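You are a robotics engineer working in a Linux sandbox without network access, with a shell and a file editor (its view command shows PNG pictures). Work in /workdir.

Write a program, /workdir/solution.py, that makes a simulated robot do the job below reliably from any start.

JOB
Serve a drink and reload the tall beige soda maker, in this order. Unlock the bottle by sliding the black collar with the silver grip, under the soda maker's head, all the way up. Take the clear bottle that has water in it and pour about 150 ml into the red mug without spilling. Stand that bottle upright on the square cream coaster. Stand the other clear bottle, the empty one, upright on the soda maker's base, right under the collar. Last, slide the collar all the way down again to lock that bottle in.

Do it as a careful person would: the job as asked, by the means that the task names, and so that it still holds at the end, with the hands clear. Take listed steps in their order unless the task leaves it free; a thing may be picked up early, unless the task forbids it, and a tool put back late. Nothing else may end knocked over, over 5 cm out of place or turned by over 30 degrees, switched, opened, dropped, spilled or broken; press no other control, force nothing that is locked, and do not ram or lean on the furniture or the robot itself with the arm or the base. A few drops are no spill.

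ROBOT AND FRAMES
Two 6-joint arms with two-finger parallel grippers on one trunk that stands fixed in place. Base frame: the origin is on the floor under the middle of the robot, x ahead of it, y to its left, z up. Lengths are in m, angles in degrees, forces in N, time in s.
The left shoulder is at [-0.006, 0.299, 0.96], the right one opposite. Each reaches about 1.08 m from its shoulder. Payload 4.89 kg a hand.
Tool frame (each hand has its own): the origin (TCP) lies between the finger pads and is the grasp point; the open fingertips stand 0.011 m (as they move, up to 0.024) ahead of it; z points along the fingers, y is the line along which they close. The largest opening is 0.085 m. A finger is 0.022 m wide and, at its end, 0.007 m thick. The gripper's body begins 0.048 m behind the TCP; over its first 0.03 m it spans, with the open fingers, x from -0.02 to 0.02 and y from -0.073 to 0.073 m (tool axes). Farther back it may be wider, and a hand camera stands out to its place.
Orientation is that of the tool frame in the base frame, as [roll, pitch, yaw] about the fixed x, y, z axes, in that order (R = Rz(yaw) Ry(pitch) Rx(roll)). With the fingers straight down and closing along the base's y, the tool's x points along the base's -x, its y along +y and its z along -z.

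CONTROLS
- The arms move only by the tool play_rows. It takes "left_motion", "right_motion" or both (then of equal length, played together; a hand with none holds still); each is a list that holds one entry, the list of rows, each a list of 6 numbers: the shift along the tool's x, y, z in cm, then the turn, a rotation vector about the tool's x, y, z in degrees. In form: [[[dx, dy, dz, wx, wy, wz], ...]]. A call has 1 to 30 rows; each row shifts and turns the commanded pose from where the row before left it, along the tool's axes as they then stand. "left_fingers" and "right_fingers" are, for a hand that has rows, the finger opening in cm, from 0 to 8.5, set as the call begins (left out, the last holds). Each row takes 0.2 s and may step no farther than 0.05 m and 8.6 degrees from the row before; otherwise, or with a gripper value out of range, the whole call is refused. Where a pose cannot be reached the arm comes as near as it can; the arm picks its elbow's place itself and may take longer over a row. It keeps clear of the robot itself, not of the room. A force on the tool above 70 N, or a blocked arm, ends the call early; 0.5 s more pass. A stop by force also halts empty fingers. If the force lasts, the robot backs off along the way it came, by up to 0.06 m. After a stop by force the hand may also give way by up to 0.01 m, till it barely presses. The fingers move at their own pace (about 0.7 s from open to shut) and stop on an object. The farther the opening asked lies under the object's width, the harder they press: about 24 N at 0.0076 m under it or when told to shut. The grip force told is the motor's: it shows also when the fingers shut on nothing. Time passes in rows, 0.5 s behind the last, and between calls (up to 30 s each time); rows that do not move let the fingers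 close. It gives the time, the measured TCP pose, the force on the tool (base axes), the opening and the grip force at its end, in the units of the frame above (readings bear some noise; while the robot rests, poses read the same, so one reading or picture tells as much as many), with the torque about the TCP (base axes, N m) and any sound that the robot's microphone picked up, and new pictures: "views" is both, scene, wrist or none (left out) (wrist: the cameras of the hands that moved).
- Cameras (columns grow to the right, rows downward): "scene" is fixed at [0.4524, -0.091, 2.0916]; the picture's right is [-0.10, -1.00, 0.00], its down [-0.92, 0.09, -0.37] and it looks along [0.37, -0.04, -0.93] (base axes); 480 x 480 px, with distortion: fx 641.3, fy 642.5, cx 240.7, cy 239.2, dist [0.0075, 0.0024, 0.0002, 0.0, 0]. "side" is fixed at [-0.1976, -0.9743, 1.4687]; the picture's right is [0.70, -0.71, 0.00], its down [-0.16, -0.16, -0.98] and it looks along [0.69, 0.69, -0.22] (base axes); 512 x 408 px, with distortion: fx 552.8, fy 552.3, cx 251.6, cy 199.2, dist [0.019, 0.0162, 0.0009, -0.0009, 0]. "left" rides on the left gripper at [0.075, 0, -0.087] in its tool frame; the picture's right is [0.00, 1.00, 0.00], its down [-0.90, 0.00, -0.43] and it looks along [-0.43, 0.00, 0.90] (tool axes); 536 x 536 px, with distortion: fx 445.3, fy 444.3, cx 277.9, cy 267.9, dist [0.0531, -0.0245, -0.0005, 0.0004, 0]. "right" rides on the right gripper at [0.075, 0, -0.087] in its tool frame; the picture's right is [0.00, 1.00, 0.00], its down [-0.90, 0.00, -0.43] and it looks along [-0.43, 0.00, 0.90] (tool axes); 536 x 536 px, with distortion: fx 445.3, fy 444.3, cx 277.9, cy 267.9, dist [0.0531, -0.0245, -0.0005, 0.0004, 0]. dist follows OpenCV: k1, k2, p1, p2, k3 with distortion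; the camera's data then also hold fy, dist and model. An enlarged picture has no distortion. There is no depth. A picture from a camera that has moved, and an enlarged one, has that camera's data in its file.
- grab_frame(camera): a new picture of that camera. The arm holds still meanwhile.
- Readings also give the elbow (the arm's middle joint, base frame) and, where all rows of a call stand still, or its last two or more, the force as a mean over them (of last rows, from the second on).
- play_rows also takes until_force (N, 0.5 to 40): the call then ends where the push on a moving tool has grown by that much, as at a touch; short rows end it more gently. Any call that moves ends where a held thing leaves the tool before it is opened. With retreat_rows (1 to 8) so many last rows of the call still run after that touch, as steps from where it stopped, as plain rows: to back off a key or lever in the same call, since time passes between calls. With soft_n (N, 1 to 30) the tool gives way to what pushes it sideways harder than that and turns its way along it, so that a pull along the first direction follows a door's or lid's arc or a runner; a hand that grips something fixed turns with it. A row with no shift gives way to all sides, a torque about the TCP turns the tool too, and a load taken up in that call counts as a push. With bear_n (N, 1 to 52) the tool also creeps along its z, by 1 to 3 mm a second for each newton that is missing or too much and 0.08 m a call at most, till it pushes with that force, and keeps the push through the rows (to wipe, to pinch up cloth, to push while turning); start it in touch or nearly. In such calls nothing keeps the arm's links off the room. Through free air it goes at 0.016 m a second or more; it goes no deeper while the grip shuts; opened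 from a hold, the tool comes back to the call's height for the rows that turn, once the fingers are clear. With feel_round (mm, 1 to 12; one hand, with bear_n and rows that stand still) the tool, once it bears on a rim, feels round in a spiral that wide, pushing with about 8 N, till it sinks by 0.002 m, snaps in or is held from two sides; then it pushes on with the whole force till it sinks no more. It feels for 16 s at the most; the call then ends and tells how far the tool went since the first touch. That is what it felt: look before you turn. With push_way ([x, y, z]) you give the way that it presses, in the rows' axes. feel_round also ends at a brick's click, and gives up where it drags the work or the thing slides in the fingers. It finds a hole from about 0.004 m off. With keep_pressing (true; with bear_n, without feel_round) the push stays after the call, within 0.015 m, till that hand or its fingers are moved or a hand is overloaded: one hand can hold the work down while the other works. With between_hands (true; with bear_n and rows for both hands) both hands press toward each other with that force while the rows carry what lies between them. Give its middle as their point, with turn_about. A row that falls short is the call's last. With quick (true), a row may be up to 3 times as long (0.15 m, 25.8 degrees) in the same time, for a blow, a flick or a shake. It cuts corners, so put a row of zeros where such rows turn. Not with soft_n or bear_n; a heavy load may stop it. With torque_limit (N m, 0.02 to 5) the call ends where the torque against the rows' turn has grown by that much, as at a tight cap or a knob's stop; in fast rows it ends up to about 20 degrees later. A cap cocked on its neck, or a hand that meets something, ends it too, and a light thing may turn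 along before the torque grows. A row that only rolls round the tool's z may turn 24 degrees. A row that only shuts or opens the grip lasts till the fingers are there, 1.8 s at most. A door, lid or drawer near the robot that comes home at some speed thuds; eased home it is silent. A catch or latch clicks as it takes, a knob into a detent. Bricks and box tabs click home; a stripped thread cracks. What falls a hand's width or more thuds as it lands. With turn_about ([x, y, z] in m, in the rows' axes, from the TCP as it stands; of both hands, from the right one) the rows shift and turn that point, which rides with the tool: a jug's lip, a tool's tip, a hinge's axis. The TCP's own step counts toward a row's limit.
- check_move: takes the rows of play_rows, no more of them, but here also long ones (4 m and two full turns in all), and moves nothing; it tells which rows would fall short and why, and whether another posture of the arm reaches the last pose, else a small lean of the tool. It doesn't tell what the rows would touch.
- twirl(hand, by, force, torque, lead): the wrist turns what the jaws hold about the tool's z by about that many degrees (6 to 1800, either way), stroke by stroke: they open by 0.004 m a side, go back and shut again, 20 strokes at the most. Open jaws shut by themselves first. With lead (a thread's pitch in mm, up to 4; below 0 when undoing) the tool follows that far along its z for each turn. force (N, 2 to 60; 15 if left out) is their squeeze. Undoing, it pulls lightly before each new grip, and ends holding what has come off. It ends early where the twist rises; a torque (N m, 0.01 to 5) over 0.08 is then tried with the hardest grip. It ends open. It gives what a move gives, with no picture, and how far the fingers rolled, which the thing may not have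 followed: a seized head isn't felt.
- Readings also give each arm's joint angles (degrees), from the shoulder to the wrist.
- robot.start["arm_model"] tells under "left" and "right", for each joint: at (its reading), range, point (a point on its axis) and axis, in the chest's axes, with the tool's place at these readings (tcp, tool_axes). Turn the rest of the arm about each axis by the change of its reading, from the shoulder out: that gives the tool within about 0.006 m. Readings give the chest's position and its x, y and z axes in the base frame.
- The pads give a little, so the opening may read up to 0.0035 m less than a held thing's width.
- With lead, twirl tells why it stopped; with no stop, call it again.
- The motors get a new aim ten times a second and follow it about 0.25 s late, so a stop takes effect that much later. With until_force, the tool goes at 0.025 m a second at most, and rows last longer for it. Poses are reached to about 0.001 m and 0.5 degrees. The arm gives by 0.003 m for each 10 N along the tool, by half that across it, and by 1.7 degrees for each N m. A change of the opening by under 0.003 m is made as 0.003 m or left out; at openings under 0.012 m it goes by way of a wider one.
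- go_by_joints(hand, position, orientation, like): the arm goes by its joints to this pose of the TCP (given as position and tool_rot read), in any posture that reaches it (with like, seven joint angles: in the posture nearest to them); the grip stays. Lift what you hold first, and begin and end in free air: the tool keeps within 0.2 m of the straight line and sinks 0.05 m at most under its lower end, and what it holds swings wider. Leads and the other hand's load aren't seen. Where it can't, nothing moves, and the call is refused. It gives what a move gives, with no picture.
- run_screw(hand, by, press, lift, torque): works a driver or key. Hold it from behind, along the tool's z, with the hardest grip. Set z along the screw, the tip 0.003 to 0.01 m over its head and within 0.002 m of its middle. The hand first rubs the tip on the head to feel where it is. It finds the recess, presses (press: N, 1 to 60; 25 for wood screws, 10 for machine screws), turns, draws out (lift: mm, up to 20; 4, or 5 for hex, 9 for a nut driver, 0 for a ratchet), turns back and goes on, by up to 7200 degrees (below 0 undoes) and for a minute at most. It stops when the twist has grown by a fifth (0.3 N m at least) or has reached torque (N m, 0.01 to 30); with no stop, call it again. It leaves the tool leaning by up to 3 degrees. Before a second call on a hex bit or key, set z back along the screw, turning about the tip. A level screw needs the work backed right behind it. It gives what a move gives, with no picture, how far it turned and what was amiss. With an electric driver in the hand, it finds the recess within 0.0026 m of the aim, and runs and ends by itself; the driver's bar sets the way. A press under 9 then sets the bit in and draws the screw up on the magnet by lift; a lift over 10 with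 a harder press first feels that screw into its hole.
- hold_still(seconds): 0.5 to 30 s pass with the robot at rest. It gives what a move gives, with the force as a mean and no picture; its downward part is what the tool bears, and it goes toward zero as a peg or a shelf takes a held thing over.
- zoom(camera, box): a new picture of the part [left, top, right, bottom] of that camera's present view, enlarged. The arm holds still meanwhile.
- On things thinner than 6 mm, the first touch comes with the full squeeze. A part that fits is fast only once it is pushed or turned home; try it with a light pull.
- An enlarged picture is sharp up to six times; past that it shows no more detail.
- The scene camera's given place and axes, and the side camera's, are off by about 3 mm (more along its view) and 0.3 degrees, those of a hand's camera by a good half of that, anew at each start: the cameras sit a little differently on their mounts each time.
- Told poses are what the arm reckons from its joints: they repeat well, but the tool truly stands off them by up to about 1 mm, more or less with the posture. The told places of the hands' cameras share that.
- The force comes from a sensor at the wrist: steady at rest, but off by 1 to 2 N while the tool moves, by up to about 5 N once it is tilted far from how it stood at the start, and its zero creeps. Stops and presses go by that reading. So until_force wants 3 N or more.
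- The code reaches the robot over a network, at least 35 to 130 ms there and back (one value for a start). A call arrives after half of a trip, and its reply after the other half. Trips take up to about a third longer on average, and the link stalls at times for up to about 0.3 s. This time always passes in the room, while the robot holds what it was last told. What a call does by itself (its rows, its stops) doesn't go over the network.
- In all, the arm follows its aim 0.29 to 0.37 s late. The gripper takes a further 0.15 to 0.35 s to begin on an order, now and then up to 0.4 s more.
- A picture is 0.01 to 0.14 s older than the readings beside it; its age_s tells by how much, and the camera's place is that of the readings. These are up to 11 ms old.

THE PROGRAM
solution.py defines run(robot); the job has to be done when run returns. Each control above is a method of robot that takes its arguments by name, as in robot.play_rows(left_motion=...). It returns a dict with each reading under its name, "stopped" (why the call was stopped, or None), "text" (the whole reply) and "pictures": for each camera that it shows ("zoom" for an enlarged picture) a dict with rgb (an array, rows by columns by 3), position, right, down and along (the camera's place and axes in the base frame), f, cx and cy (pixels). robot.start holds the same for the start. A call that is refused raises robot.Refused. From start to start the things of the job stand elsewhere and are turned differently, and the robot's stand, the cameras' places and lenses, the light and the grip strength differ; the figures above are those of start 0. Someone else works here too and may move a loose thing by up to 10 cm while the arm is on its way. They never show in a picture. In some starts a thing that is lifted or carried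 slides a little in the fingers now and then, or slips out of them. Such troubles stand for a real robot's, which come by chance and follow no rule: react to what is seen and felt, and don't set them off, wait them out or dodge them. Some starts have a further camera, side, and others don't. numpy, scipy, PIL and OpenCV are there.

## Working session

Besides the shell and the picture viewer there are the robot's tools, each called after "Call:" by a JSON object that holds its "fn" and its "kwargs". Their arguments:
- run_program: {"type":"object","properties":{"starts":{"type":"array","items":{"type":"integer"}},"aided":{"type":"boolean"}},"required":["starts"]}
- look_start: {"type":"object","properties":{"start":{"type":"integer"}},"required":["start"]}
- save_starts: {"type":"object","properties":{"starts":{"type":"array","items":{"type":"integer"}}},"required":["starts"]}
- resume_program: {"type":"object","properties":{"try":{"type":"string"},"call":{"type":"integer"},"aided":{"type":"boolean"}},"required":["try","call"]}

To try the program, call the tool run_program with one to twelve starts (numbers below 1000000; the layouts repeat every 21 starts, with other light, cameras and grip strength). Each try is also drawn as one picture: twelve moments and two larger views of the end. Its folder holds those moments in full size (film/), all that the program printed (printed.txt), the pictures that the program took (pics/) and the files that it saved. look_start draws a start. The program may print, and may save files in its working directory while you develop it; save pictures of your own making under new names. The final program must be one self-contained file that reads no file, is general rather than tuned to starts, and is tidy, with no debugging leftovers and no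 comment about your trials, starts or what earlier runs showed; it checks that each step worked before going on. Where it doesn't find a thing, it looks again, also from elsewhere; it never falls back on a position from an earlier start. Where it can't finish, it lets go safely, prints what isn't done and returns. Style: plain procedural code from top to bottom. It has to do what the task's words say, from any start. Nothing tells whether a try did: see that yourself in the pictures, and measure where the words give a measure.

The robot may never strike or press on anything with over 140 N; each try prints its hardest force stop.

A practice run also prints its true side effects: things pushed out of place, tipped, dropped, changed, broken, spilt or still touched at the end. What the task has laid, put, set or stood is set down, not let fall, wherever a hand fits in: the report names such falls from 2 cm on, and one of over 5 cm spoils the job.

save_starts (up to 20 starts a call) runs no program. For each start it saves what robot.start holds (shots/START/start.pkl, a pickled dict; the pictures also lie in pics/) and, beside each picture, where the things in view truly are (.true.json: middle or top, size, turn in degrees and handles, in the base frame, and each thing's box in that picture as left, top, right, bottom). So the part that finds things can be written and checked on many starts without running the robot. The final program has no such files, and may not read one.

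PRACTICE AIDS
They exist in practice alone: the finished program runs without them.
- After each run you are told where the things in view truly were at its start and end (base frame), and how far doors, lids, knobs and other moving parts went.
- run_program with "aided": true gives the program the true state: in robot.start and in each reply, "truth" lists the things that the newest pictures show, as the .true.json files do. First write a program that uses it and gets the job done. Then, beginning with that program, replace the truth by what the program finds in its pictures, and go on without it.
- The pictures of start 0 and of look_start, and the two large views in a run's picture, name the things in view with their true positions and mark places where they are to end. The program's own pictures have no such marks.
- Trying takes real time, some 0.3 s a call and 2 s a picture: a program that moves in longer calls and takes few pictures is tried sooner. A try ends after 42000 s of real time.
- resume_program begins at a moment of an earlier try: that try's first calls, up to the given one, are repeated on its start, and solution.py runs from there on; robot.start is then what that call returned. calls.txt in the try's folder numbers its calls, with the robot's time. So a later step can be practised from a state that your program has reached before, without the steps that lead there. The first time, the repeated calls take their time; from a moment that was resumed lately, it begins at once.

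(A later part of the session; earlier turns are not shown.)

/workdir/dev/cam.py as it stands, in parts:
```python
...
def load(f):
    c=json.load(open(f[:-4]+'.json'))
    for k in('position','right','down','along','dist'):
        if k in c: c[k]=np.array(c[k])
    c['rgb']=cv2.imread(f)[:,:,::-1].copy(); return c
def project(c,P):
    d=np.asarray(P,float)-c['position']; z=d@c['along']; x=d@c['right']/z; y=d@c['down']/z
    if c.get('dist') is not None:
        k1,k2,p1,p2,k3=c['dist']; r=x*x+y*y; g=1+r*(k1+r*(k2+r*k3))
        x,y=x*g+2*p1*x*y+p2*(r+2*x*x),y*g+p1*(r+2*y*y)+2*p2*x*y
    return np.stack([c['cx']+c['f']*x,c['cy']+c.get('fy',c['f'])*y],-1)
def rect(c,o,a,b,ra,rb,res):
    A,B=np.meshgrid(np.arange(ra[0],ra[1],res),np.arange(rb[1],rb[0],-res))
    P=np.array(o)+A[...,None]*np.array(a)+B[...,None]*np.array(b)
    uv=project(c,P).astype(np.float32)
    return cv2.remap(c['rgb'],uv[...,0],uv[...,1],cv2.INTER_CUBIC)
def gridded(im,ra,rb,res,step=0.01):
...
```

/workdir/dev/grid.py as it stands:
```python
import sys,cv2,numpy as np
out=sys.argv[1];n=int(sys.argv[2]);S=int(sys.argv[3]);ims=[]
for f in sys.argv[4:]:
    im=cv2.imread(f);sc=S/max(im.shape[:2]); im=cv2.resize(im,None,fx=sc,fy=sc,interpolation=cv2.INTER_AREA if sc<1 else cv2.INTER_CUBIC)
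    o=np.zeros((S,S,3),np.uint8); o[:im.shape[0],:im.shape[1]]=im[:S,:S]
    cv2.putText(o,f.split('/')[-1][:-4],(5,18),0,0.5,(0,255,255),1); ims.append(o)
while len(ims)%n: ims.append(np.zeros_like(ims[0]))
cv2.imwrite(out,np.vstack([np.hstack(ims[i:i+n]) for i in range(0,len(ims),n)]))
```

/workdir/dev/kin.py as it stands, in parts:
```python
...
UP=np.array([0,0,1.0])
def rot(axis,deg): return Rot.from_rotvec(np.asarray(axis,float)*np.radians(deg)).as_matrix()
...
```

View /workdir/dev/g.png

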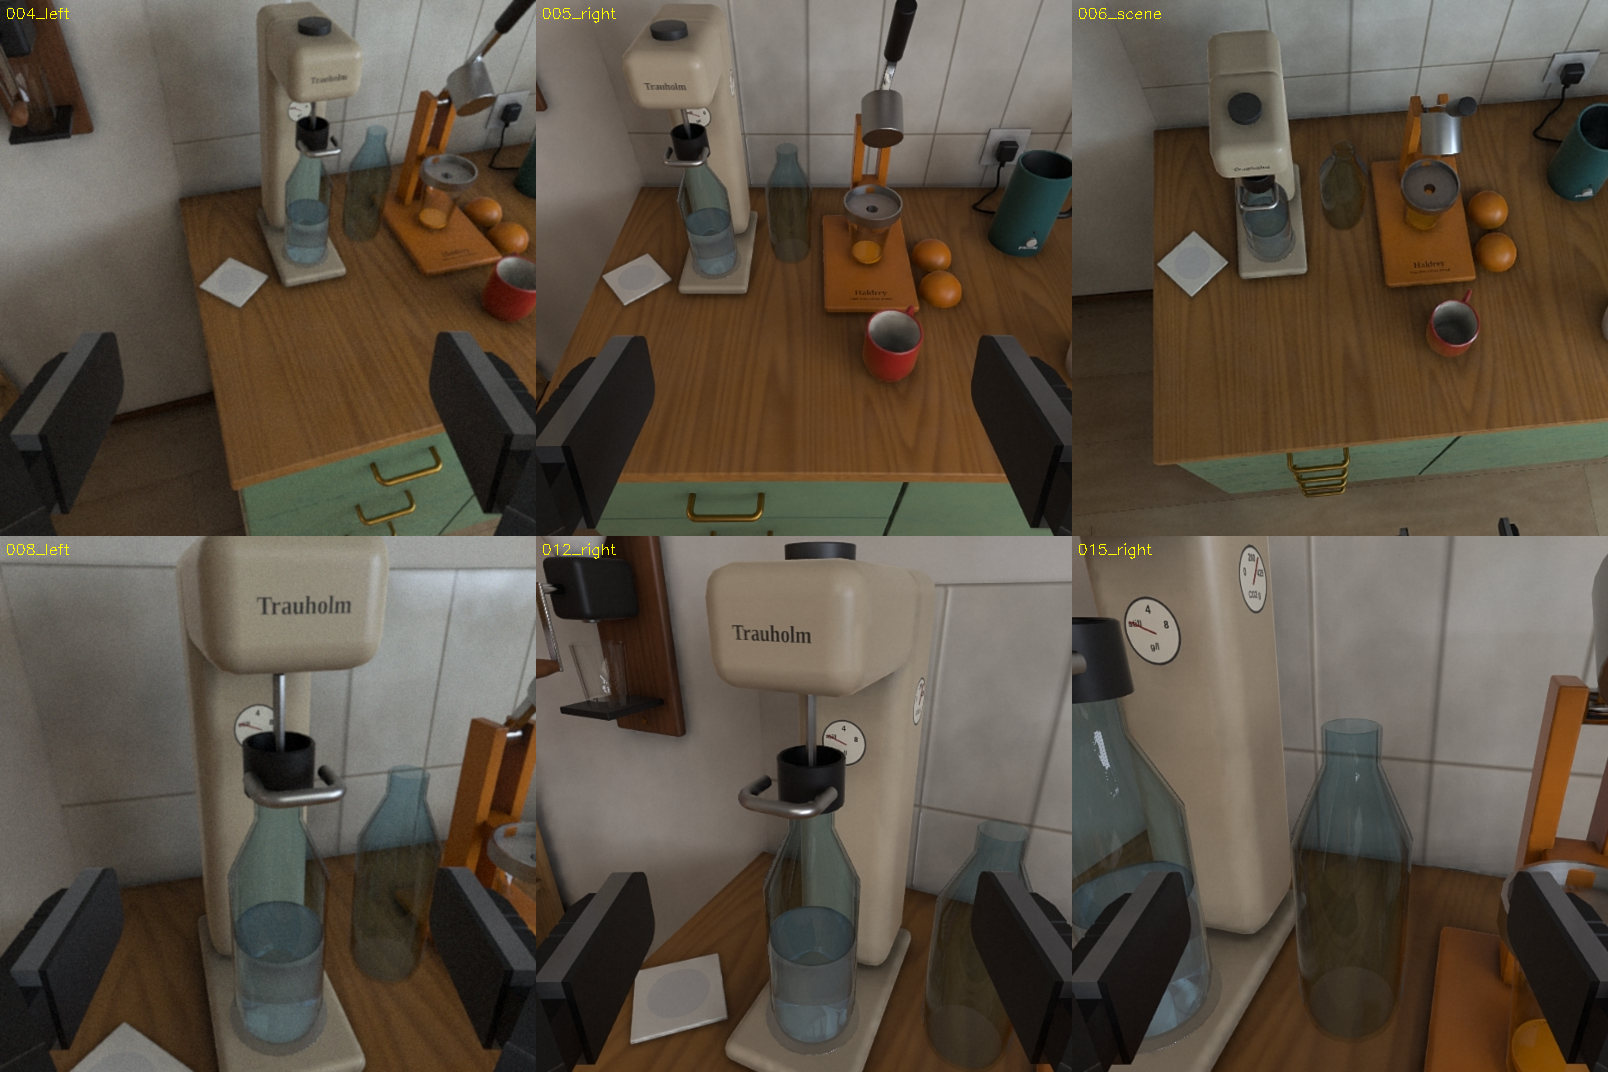

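View /workdir/dev/g2.png

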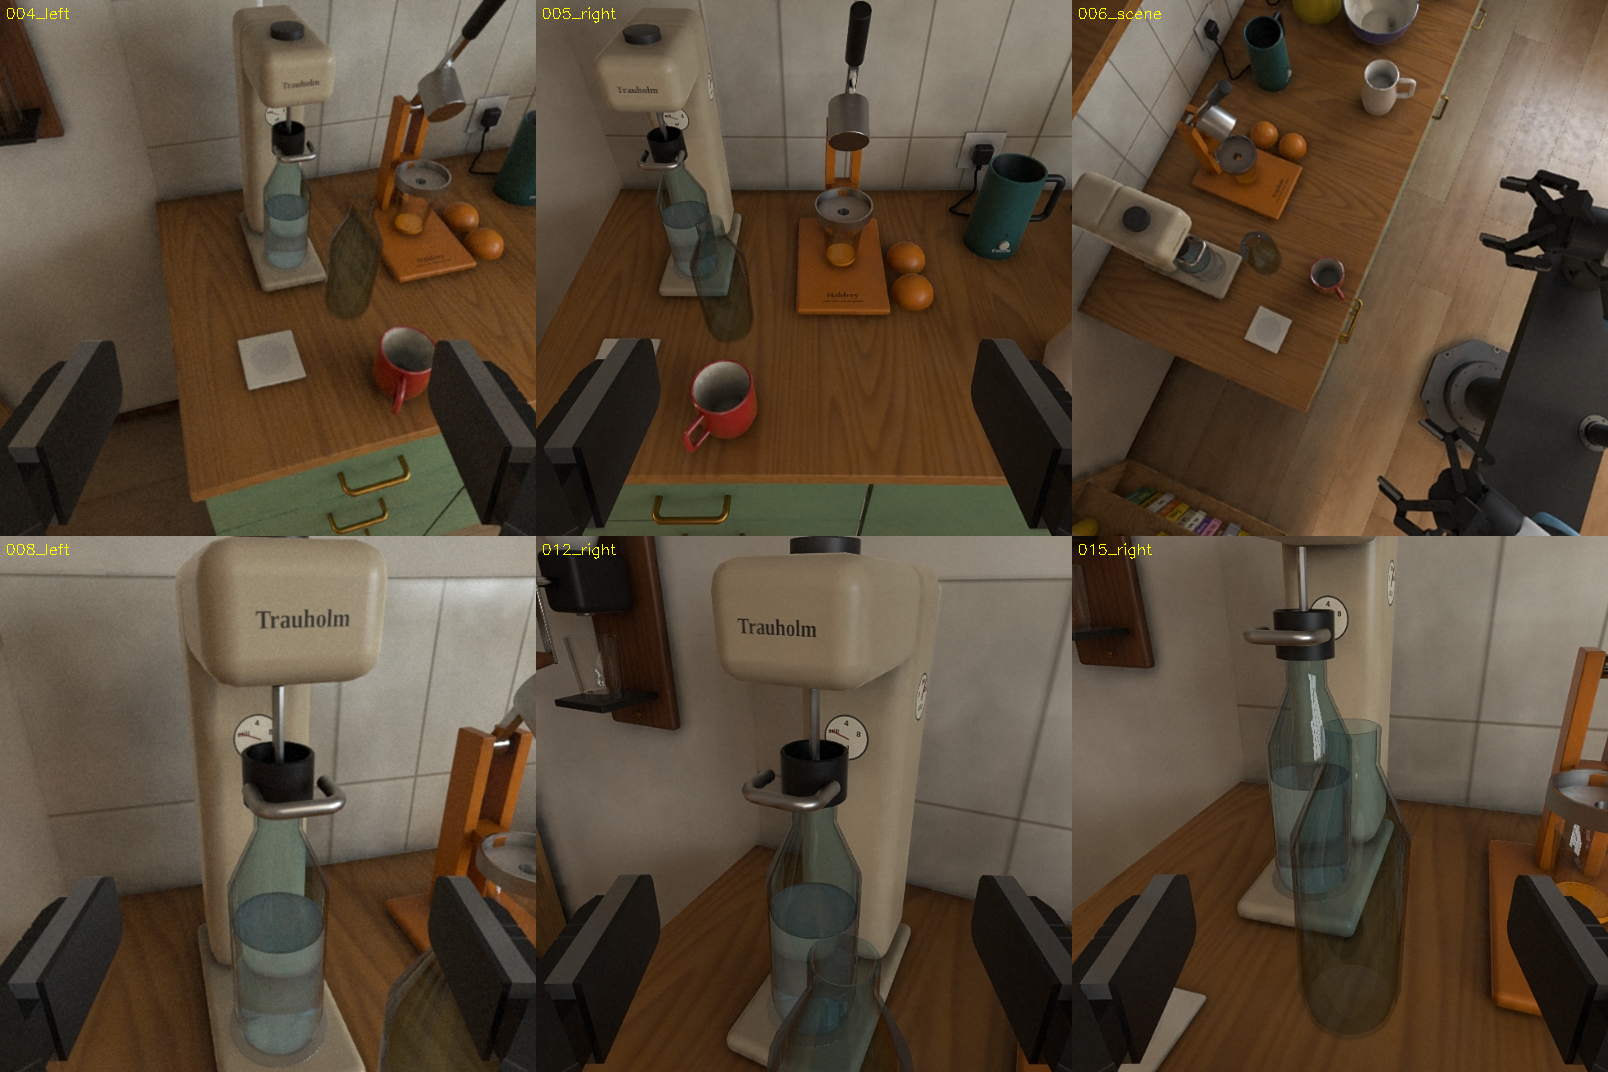

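```bash
cd /workdir; cat > dev/data.py <<'E'
import glob,json,numpy as np,sys
sys.path.insert(0,'/workdir/dev')
from cam import load
def dataset(s):
    d='/workdir/runs/009_start%d/'%s
    fs=[f for f in sorted(glob.glob(d+'pics/*.png')) if '000_' not in f]
    T=json.load(open(d+'truth.json'))
    m=T['mug'];a=np.radians(m['yaw'])
    t=dict(seat=np.array(T['soda bottle0.92']['centre'][:2]),empty=np.array(T['soda bottle0.9']['centre'][:2]),
           mug=np.array(m['centre'][:2])-0.02*np.array([np.cos(a),np.sin(a)]),mugyaw=m['yaw'],coaster=np.array(T['transfer coaster']['centre'][:2]),cyaw=T['transfer coaster']['yaw'])
    return [load(f) for f in fs],t
STARTS=[0,1,2,3,4,5,7,8,9,10,11,37]
E
cat > dev/t2.py <<'E'
from data import *
from cam import project
import cv2
outs=[]
for s in STARTS:
    pics,t=dataset(s)
    X,Y=np.meshgrid(np.arange(0.63,1.2,0.01),np.arange(-0.75,0.25,0.01),indexing='ij')
    masks=[]
    for c in pics[:3]:
        L=np.log(cv2.GaussianBlur(c['rgb'].astype(np.float32),(0,0),1.5)+4)
        ch=np.stack([L[...,0]-L[...,1],L[...,1]-L[...,2],L[...,1]],-1)
        uv=project(c,np.stack([X,Y,X*0+0.9],-1)[3:25,35:90]).reshape(-1,2).round().astype(int)
        ok=(uv>=0).all(1)&(uv[:,0]<L.shape[1])&(uv[:,1]<L.shape[0])
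        v=ch[uv[ok,1],uv[ok,0]]; v=v[v[:,0]+v[:,1]>0.3]; med=np.median(v,0)
        wood=(abs(ch[...,0]-med[0])<0.13)&(abs(ch[...,1]-med[1])<0.22)
        masks.append(cv2.erode(wood.astype(np.uint8),np.ones((3,3))))
        #print(s,med.round(2),v.std(0).round(2))
    H=np.zeros(X.shape)
    for z in np.arange(0.94,1.1,0.02):
        free=np.zeros(X.shape,bool);seen=np.zeros(X.shape)
        for c,m in zip(pics,masks):
            uv=project(c,np.stack([X,Y,X*0+z],-1)).astype(np.float32)
            free|=cv2.remap(m,uv[...,0],uv[...,1],cv2.INTER_NEAREST)>0
            seen+=cv2.remap(np.ones_like(m),uv[...,0],uv[...,1],cv2.INTER_NEAREST)
        H[~free&(seen>0)]=z-0.9
    im=cv2.applyColorMap((H[::-1,::-1]/0.2*255).astype(np.uint8),cv2.COLORMAP_JET); im=cv2.resize(im,None,fx=5,fy=5,interpolation=0)
    for k,col in(('seat',(255,255,255)),('empty',(255,255,0)),('mug',(0,0,255)),('coaster',(200,200,200))):
        cv2.circle(im,(int((0.245-t[k][1])*500),int((1.195-t[k][0])*500)),20,col,2)
    cv2.putText(im,str(s),(5,280),0,0.7,(255,255,255),2)
    outs.append(im)
cv2.imwrite('/workdir/dev/g.png',np.vstack([np.hstack(outs[i:i+3]) for i in range(0,12,3)]))
E
cd dev; python t2.py; cd ..; python dev/grid.py dev/g2.png 4 400 runs/009_start{0,1,2,3,4,5,7,8,9,10,11,37}/pics/005_right.png
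```

```text
(no output)
```

View /workdir/dev/g.png

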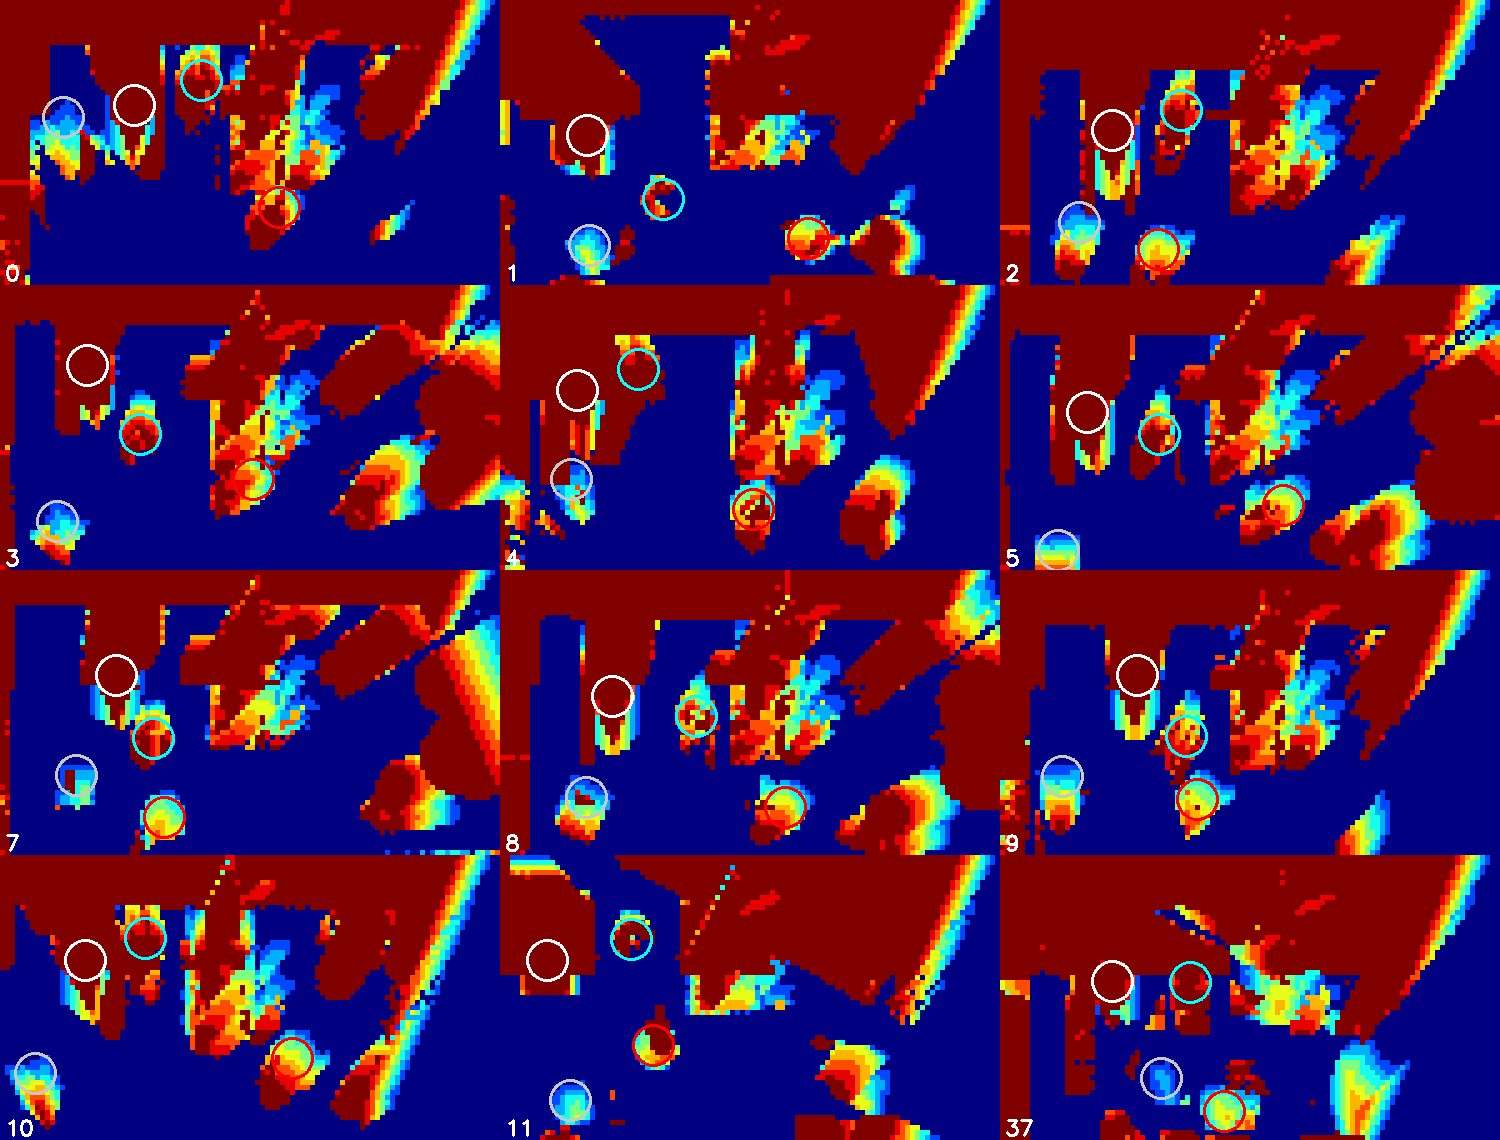

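View /workdir/dev/g2.png

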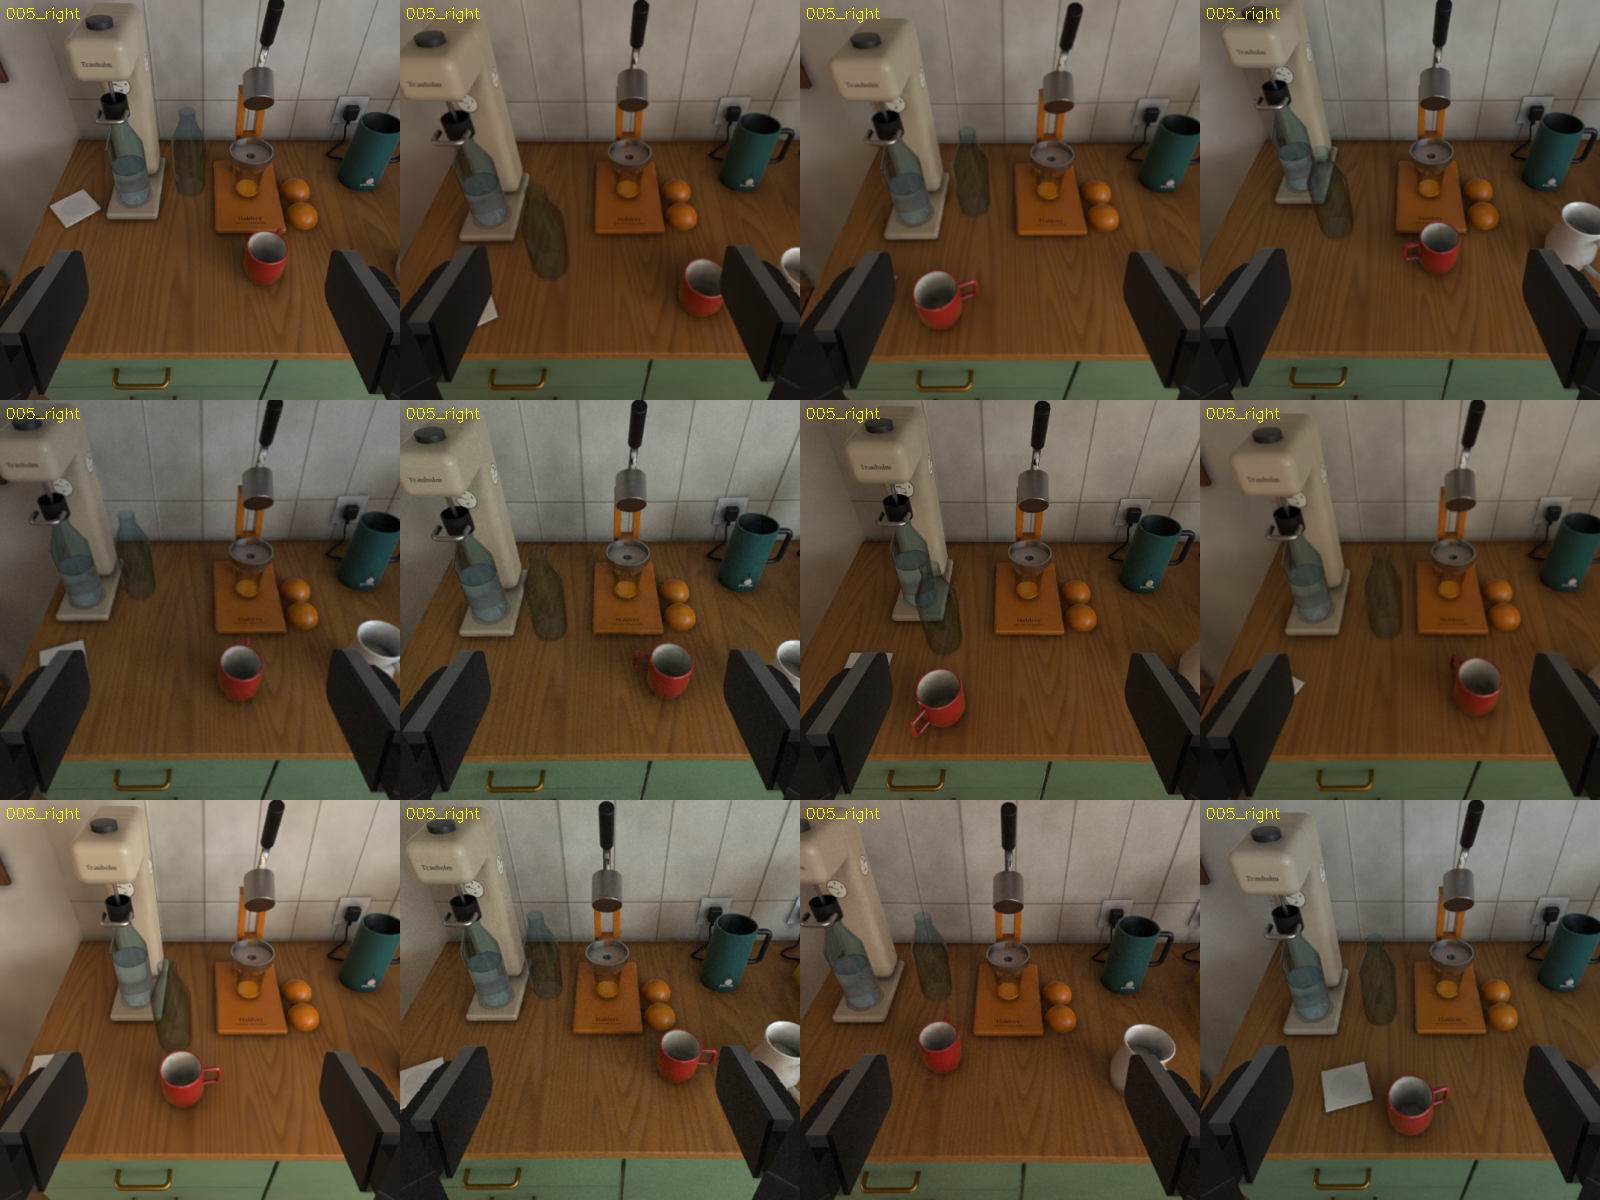

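```bash
cd /workdir; cat > dev/vis.py <<'E'
import numpy as np,cv2
from scipy.optimize import minimize
from kin import rot,UP
TOP=0.9
def rings(*profile):
    a=np.radians(np.arange(0,360,10))
    return np.vstack([np.c_[r*np.cos(a),r*np.sin(a),z+0*a] for r,z in profile])
def corners(xs,ys,zs):
    return np.array([[x,y,z] for x in xs for y in ys for z in zs],float)
def project(pic,P):
    d=P-pic['position']; z=np.maximum(d@pic['along'],0.005); x=d@pic['right']/z; y=d@pic['down']/z
    k1,k2,p1,p2,k3=pic['dist'] if pic.get('dist') is not None else np.zeros(5)
    r=np.minimum(x*x+y*y,1.0); g=1+r*(k1+r*(k2+r*k3))
    x,y=x*g+2*p1*x*y+p2*(r+2*x*x),y*g+p1*(r+2*y*y)+2*p2*x*y
    return np.stack([pic['cx']+pic['f']*x,pic['cy']+pic.get('fy',pic['f'])*y],-1).astype(np.float32)
def prepare(pic,hidden=()):
    pic['log']=cv2.GaussianBlur(np.log(pic['rgb'].astype(np.float32)+6),(0,0),1.0)
    mask=np.zeros(pic['rgb'].shape[:2],np.uint8)
    for P in hidden: cv2.fillConvexPoly(mask,cv2.convexHull(project(pic,P)).astype(np.int32),1)
    pic['log'][mask>0]=np.nan
    return pic
def outline(pic,P,others=(),n=72):
    uv=project(pic,P)
    k=cv2.convexHull(uv,returnPoints=False).ravel(); k=np.r_[k,k[0]]
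    edge=np.diff(uv[k],axis=0); L=np.linalg.norm(edge,axis=1); s=np.r_[0,np.cumsum(L)]
    t=(np.arange(n)+0.5)*s[-1]/n; i=np.searchsorted(s,t)-1
    w=((t-s[i])/L[i])[:,None]
    Q=P[k[i]]*(1-w)+P[k[i+1]]*w
    N=np.c_[edge[i,1],-edge[i,0]]/L[i,None]
    keep=np.ones(n,bool)
    for O in others:
        h=cv2.convexHull(project(pic,O))
        keep&=[cv2.pointPolygonTest(h,(float(u),float(v)),True)<0.5 for u,v in project(pic,Q)]
    return Q[keep],N[keep]
def match(pic,model,at,shifts,gap,R=np.eye(3)):
    tot=0;cnt=0
    for P,W,others in model:
        Q,N=outline(pic,P@R.T+at,[o@R.T+at for o in others])
        if not len(Q): continue
        px=max(1.3,gap*pic['f']/np.linalg.norm(Q.mean(0)-pic['position']))
        uv=project(pic,Q+shifts[:,None])
        a,b=[cv2.remap(pic['log'],(uv+k*px*N).astype(np.float32),None,cv2.INTER_LINEAR,borderValue=(np.nan,)*3) for k in(-1,1)]
        s=np.tanh((a-b)@W.T).min(-1)
        tot=tot+np.nansum(s,1);cnt+=len(Q)
    return tot/max(cnt,1)+np.zeros(len(shifts))
def lattice(radius,step):
    g=np.arange(-radius,radius+1e-9,step)
    return corners(g,g,[0])
def scan(pics,model,xs,ys,z,step=0.005):
    out=[];sh=lattice(0.05,step)
    for c in corners(np.arange(xs[0]+0.05,xs[1]+0.049,0.1),np.arange(ys[0]+0.05,ys[1]+0.049,0.1),[z]):
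        s=sum(match(p,model,c,sh,0.005) for p in pics); out.append(np.c_[c+sh,s])
    return np.vstack(out)
def refine(pics,model,at,R=np.eye(3)):
    for rad,step,gap in((0.009,0.0015,0.0025),(0.003,0.0003,0.001)):
        sh=lattice(rad,step)
        S=np.array([match(p,model,at,sh,gap,R) for p in pics]);s=S.sum(0)
        at=at+sh[s.argmax()]
    return at,S[:,s.argmax()]
GLASS=np.array([[-3.0,0,0],[-9,4.5,4.5]])
DARK=np.array([[-0.5,-0.5,-0.5]])
PALE=np.array([[-2.5,0,2.5],[0,0,2.0]])
GREY=np.array([[-3.0,3,0]])
RED=np.array([[3.0,-3,0],[5,-7.5,2.5]])
BODY=rings((0.039,0),(0.039,0.15),(0.0175,0.2)); NECK=rings((0.0175,0.2),(0.0175,0.223))
BOTTLE=[(BODY,GLASS,[NECK]),(NECK,GLASS,[BODY])]
MOUTH=rings((0.0365,0.085))
MUG=[(MOUTH,GREY,[]),(rings((0.036,0),(0.04,0.01),(0.04,0.085)),RED,[rings((0.043,0.085))])]
COASTER=[(corners([-0.045,0.045],[-0.045,0.045],[0,0.005]),PALE,[])]
DISC=[(rings((0.05,0.005)),PALE,[])]
COLLAR=[(rings((0.024,0.241),(0.024,0.279)),DARK,[])]
KEY=[(rings((0.02,0.40),(0.02,0.41))+[0.015,0,0],DARK,[])]
def fingers(pic,w=0.085):
    # tool frame from the camera's data
    y=pic['right']; z=0.902*pic['along']-0.431*pic['down']; x=np.cross(y,z); R=np.c_[x,y,z]
    p=pic['position']-R@[0.075,0,-0.087]
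    return [corners([-0.016,0.016],[s*(w/2-0.002),s*(w/2+0.013)],[-0.06,0.016]).tolist()+corners([-0.02,0.02],[s*0.075],[-0.06,-0.03]).tolist() for s in(1,-1)],p,R
E
cat > dev/t3.py <<'E'
from data import *
from vis import *
import time
def prep(pics):
    for i,c in enumerate(pics):
        if i==2: prepare(c)
        else:
            F,p,R=fingers(c); prepare(c,[np.array(f)@R.T+p for f in F])
if __name__=='__main__':
  for s in STARTS:
    pics,t=dataset(s);prep(pics);t0=time.time()
    line='%2d '%s
    for name,model,fine in(('mug',MUG,MUG),('coaster',DISC,None),('empty',BOTTLE,BOTTLE),('seat',COLLAR+KEY,COLLAR+KEY)):
        G=scan(pics[:3],model,(0.62,1.12),(-0.6,0.3),TOP)
        d=np.linalg.norm(G[:,:2]-t[name],axis=1)
        if name=='empty': G[np.linalg.norm(G[:,:2]-t['seat'],axis=1)<0.07,3]=0
        i=G[:,3].argmax(); far=G[d>0.04]; j=far[:,3].argmax()
        at=G[i,:3]
        if fine: at,S=refine(pics[:3],fine,at)
        else:
            at,S=max((refine(pics[:3],COASTER,at,rot(UP,a)) for a in range(0,90,6)),key=lambda r:r[1].sum())
        line+='| %s %.2f/%.2f e(%4.1f %4.1f) %s'%(name[:3],G[d<0.02,3].max(),far[j,3],*((at[:2]-t[name])*1000),' '.join('%.1f'%v for v in S))
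    print(line,'%.1fs'%(time.time()-t0))
E
cd dev; python t3.py
```

```text
 0 | mug 1.77/0.37 e( 4.5  0.5) 0.4 0.7 0.2| coa 1.95/0.95 e( 3.9  1.9) 0.7 0.7 0.4| emp 1.21/0.47 e( 5.9  0.6) 0.4 0.3 -0.0| sea 1.91/0.48 e( 7.2  1.9) 0.6 0.6 0.1 3.5s
 1 | mug 1.05/0.29 e( 2.7 -0.1) 0.0 0.3 0.5| coa 1.47/0.87 e(-0.5 -0.1) 0.9 0.0 0.8| emp 1.16/0.38 e( 0.5 -0.7) 0.4 -0.1 0.5| sea 1.65/0.50 e( 0.9  0.9) 0.7 0.4 0.2 3.5s
 2 | mug 1.72/0.37 e( 1.8 -0.9) 0.4 0.6 0.2| coa 1.11/0.89 e( 2.3 -2.6) 0.8 0.0 0.3| emp 1.21/0.47 e( 1.0  2.9) 0.2 0.2 0.2| sea 1.87/0.59 e(-1.1  0.6) 0.5 0.5 0.2 3.8s
 3 | mug 2.14/0.35 e( 2.0  2.4) 0.6 0.7 0.4| coa 1.30/0.97 e( 1.1 -1.8) 0.8 0.0 0.6| emp 0.81/0.75 e( 3.7 -2.9) 0.1 0.1 0.1| sea 1.83/0.62 e( 0.6 -0.6) 0.5 0.4 0.3 3.6s
 4 | mug 1.81/0.36 e( 7.4 -0.8) 0.3 0.7 0.6| coa 1.48/1.11 e( 3.9  0.4) 0.8 0.0 0.9| emp 1.39/0.35 e( 6.7  2.5) 0.3 0.4 0.2| sea 2.02/0.58 e( 6.4  2.8) 0.6 0.4 0.5 3.0s
 5 | mug 1.65/0.39 e( 4.7  2.3) 0.2 0.6 0.5| coa 1.19/0.81 e( 0.9 -0.4) 0.7 0.0 0.6| emp 0.86/0.86 e( 2.1  3.0) 0.1 0.1 0.2| sea 1.82/0.62 e( 3.4  4.5) 0.2 0.6 0.4 3.0s
 7 | mug 1.92/0.25 e(-0.3  2.6) 0.4 0.7 0.4| coa 1.46/1.04 e(-0.9  2.3) 0.9 0.0 0.9| emp 0.84/0.74 e( 2.1  4.7) 0.2 -0.0 0.4| sea 1.79/0.59 e( 1.2  2.4) 0.5 0.4 0.3 3.1s
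 8 | mug 1.40/0.38 e( 4.6  0.2) 0.1 0.6 0.3| coa 1.32/0.99 e( 3.3  1.2) 0.8 0.0 0.7| emp 0.83/0.66 e( 6.3 -1.0) 0.1 0.1 0.2| sea 2.02/0.45 e( 3.5  0.3) 0.6 0.6 0.3 3.4s
 9 | mug 1.85/0.34 e(-0.4  1.1) 0.2 0.7 0.6| coa 1.48/1.16 e(-1.4  2.8) 0.9 0.0 0.9| emp 0.81/0.47 e(-0.3  2.9) 0.2 0.0 0.2| sea 2.17/0.64 e(-0.6  2.8) 0.6 0.5 0.5 3.6s
10 | mug 1.86/0.44 e( 1.8  2.5) 0.2 0.6 0.5| coa 1.18/0.91 e( 6.1  2.2) 0.9 0.0 0.4| emp 1.07/0.65 e( 7.9  6.0) 0.2 0.2 0.1| sea 1.93/0.70 e( 4.3  4.5) 0.4 0.5 0.4 3.5s
11 | mug 2.21/0.27 e( 0.5 -3.8) 0.7 0.7 0.5| coa 1.44/0.77 e(-2.9 -4.0) 0.9 0.0 0.9| emp 1.45/0.41 e(-1.7 -3.5) 0.3 0.3 0.4| sea 1.49/0.67 e(-0.9 -4.1) 0.6 0.4 0.1 3.1s
37 | mug 1.58/0.30 e( 3.2  1.1) 0.0 0.6 0.6| coa 2.11/0.97 e( 0.4  2.1) 0.8 0.8 0.7| emp 0.95/0.38 e( 0.8  3.7) 0.2 0.3 0.0| sea 1.90/0.67 e( 1.6  2.1) 0.3 0.5 0.5 3.4s
```

```bash
cd /workdir/dev; cat > t4.py <<'E'
from t3 import *
np.set_printoptions(precision=2,suppress=True,linewidth=200)
crops=[]
for s in [3,5,7,8,11,37]:
    pics,t=dataset(s);prep(pics)
    at=np.r_[t['empty'],TOP]
    for k in (0,1,2,5):
        c=pics[k]
        Q,N=outline(c,BODY+at,[NECK+at])
        uv=project(c,Q); px=c['f']/np.linalg.norm(Q.mean(0)-c['position'])/1000
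        v=[cv2.remap(c['log'],(uv+m*px*N).astype(np.float32)[None],None,1)[0] for m in(8,4,2,0,-2,-4,-8,-15)]
        d=np.array([np.nanmedian(x-v[0],0) for x in v[1:]])
        if s in(3,5,8): print(s,k,'R',d[:,0],'R-GB',d[:,0]-d[:,1]/2-d[:,2]/2)
        u=project(c,np.vstack([BODY,NECK])+at); m=(u.max(0)+u.min(0))/2; h=(u.max(0)-u.min(0)).max()*0.6
        M=np.array([[h/130,0,m[0]-h],[0,h/130,m[1]-h]])
        im=cv2.warpAffine(c['rgb'][:,:,::-1],M,(260,260),flags=cv2.WARP_INVERSE_MAP|cv2.INTER_CUBIC)
        im=np.clip(im*1.6,0,255).astype(np.uint8)
        for p in uv[::3]: cv2.circle(im,tuple(((p-m+h)*130/h).astype(int)),1,(0,255,255),-1)
        crops.append(im)
cv2.imwrite('g.png',np.hstack([np.vstack(crops[i:i+4]) for i in range(0,24,4)]))
E
python t4.py
```

```text
3 0 R [-0.01 -0.04 -0.11 -0.22 -0.32 -0.41 -0.37] R-GB [-0.02 -0.04 -0.09 -0.15 -0.15 -0.21 -0.32]
3 1 R [-0.01 -0.05 -0.16 -0.31 -0.37 -0.42 -0.37] R-GB [-0.01 -0.   -0.05 -0.1  -0.02 -0.12 -0.23]
3 2 R [-0.04 -0.07 -0.13 -0.24 -0.33 -0.39 -0.43] R-GB [-0.03 -0.05 -0.07 -0.12 -0.13 -0.05 -0.08]
3 5 R [ 0.   -0.02 -0.17 -0.35 -0.41 -0.4  -0.36] R-GB [-0.   -0.01 -0.04  0.   -0.02 -0.17 -0.26]
5 0 R [-0.02 -0.06 -0.12 -0.22 -0.28 -0.33 -0.36] R-GB [-0.03 -0.05 -0.09 -0.15 -0.18 -0.22 -0.33]
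5 1 R [-0.03 -0.07 -0.15 -0.27 -0.38 -0.4  -0.38] R-GB [-0.02 -0.03 -0.07 -0.1  -0.1  -0.06 -0.21]
5 2 R [-0.01 -0.03 -0.08 -0.14 -0.24 -0.35 -0.37] R-GB [-0.02 -0.03 -0.06 -0.07 -0.11 -0.12 -0.16]
5 5 R [-0.01 -0.05 -0.21 -0.33 -0.44 -0.47 -0.41] R-GB [-0.01 -0.04 -0.02  0.01 -0.03 -0.15 -0.22]
8 0 R [-0.03 -0.07 -0.13 -0.19 -0.25 -0.31 -0.33] R-GB [ 0.   -0.03 -0.07 -0.09 -0.13 -0.16 -0.28]
8 1 R [-0.04 -0.08 -0.13 -0.21 -0.3  -0.4  -0.38] R-GB [-0.02 -0.04 -0.07 -0.11 -0.14 -0.17 -0.22]
8 2 R [-0.03 -0.07 -0.14 -0.22 -0.31 -0.38 -0.38] R-GB [-0.04 -0.07 -0.11 -0.12 -0.11 -0.14 -0.22]
8 5 R [-0.03 -0.07 -0.13 -0.27 -0.39 -0.39 -0.37] R-GB [-0.01 -0.01 -0.   -0.03 -0.02 -0.15 -0.23]
```

View /workdir/dev/g.png

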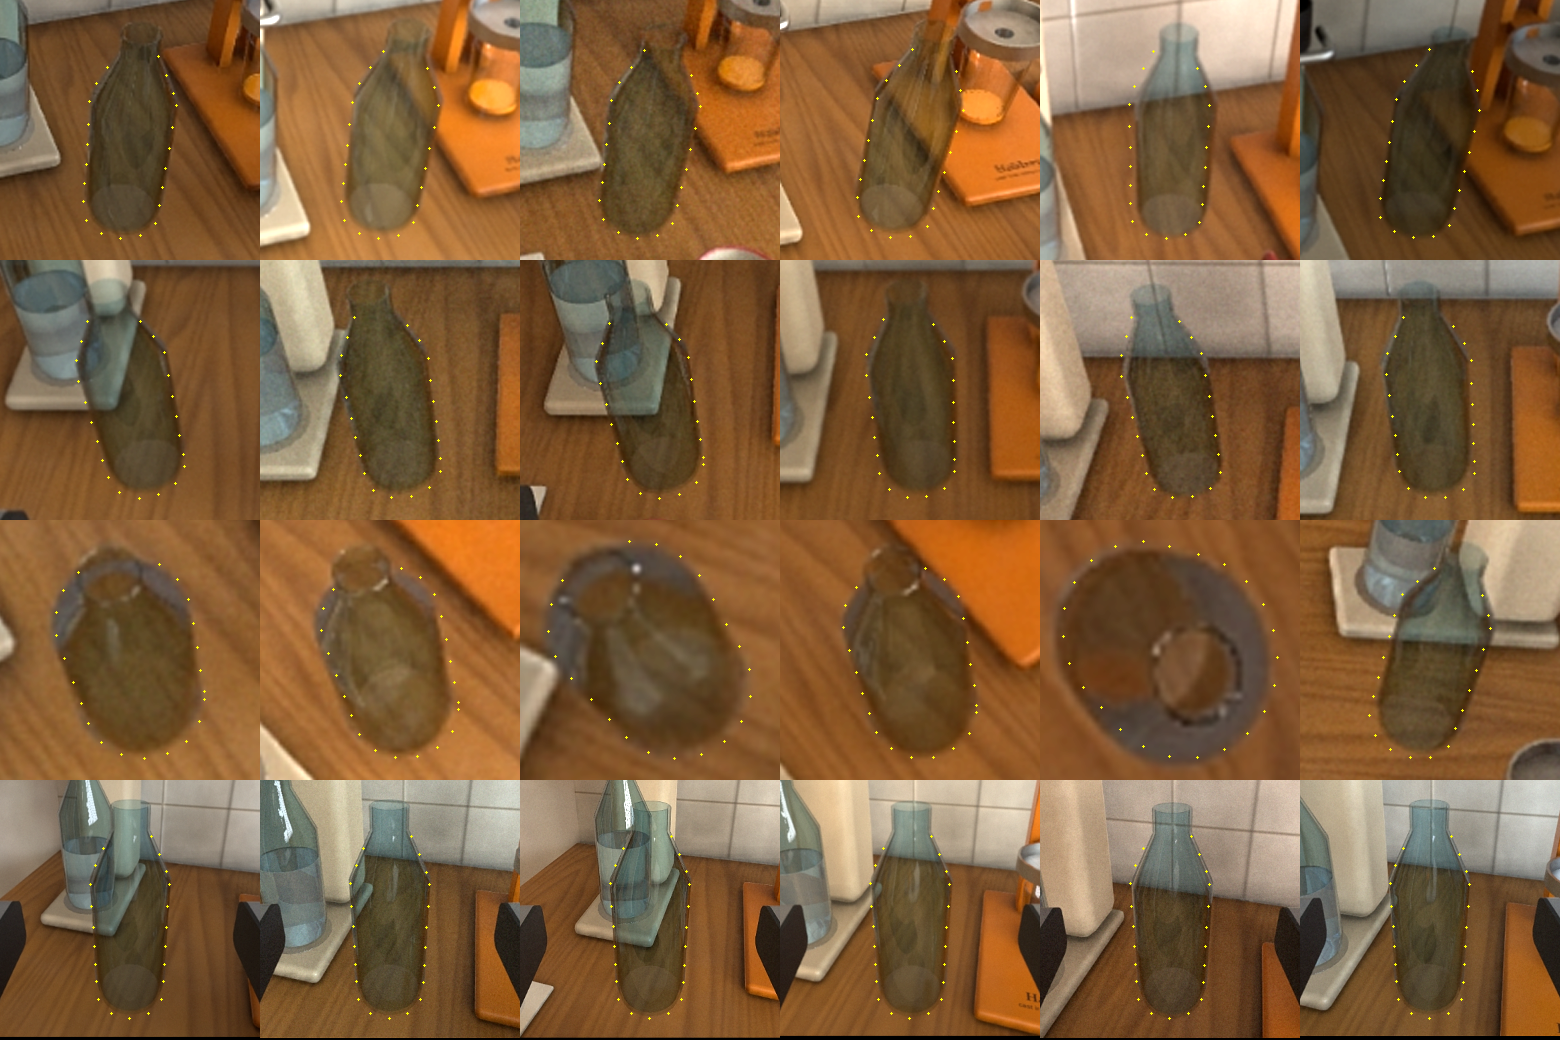

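```bash
cd /workdir/dev; cat > t5.py <<'E'
from t3 import *
from cam import rect,gridded
np.set_printoptions(precision=3,suppress=True,linewidth=200)
for s in [0,3,4,5,10,11]:
    pics,t=dataset(s);prep(pics)
    out=[]
    for name,r0,z0,xs,ys in(('funnel',0.05,0.13,(0.9,1.1),(-0.4,-0.1)),('jug',0.045,0.13,(0.62,0.9),(-0.7,-0.4))):
        best=(0,)
        for z in np.arange(0.09,0.17,0.008):
            for r in np.arange(0.036,0.062,0.004):
                m=[(rings((r,z)),np.array([[-2.5,0,2.5]]),[])]
                G=scan(pics[:3],m,xs,ys,TOP,0.005);i=G[:,3].argmax()
                if G[i,3]>best[0]: best=(G[i,3],r,z,*G[i,:2])
        out.append((name,np.array(best)))
    print(s,out)
pics,t=dataset(11)
a=gridded(rect(pics[1],[0.74,0,0],[0,-1,0],[0,0,1],(0.36,0.6),(0.86,1.1),0.0005),(0.36,0.6),(0.86,1.1),0.0005,0.02)
b=gridded(rect(pics[2],[0,0,1.0],[0,-1,0],[1,0,0],(0.36,0.6),(0.62,0.86),0.0005),(0.36,0.6),(0.62,0.86),0.0005,0.02)
c=gridded(rect(pics[2],[0,0,0.91],[0,-1,0],[1,0,0],(0.0,0.48),(0.76,1.24),0.001),(0,0.48),(0.76,1.24),0.001,0.02)
im=cv2.imread('/workdir/runs/009_start37/pics/006_scene.png')
cv2.imwrite('g.png',np.hstack([a[:480,:480],b[:480,:480],c[:480,:480],cv2.resize(im,(480,480))]))
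E
python t5.py; cd ..; python dev/grid.py dev/g2.png 4 400 shots/{1,3,7,13,16,20,33,35}/pics/*scene.png
```

```text
0 [('funnel', array([ 2.399,  0.048,  0.154,  0.995, -0.295])), ('jug', array([ 0.704,  0.036,  0.146,  0.92 , -0.415]))]
3 [('funnel', array([ 2.457,  0.048,  0.146,  1.   , -0.25 ])), ('jug', array([ 1.112,  0.044,  0.13 ,  0.82 , -0.525]))]
4 [('funnel', array([ 2.484,  0.052,  0.146,  1.005, -0.3  ])), ('jug', array([ 0.979,  0.044,  0.13 ,  0.775, -0.51 ]))]
5 [('funnel', array([ 2.476,  0.048,  0.154,  0.995, -0.245])), ('jug', array([ 0.724,  0.044,  0.13 ,  0.725, -0.525]))]
10 [('funnel', array([ 2.415,  0.048,  0.154,  1.   , -0.195])), ('jug', array([ 0.648,  0.036,  0.154,  0.76 , -0.5  ]))]
11 [('funnel', array([ 2.048,  0.052,  0.138,  1.005, -0.205])), ('jug', array([ 0.792,  0.044,  0.13 ,  0.77 , -0.455]))]
```

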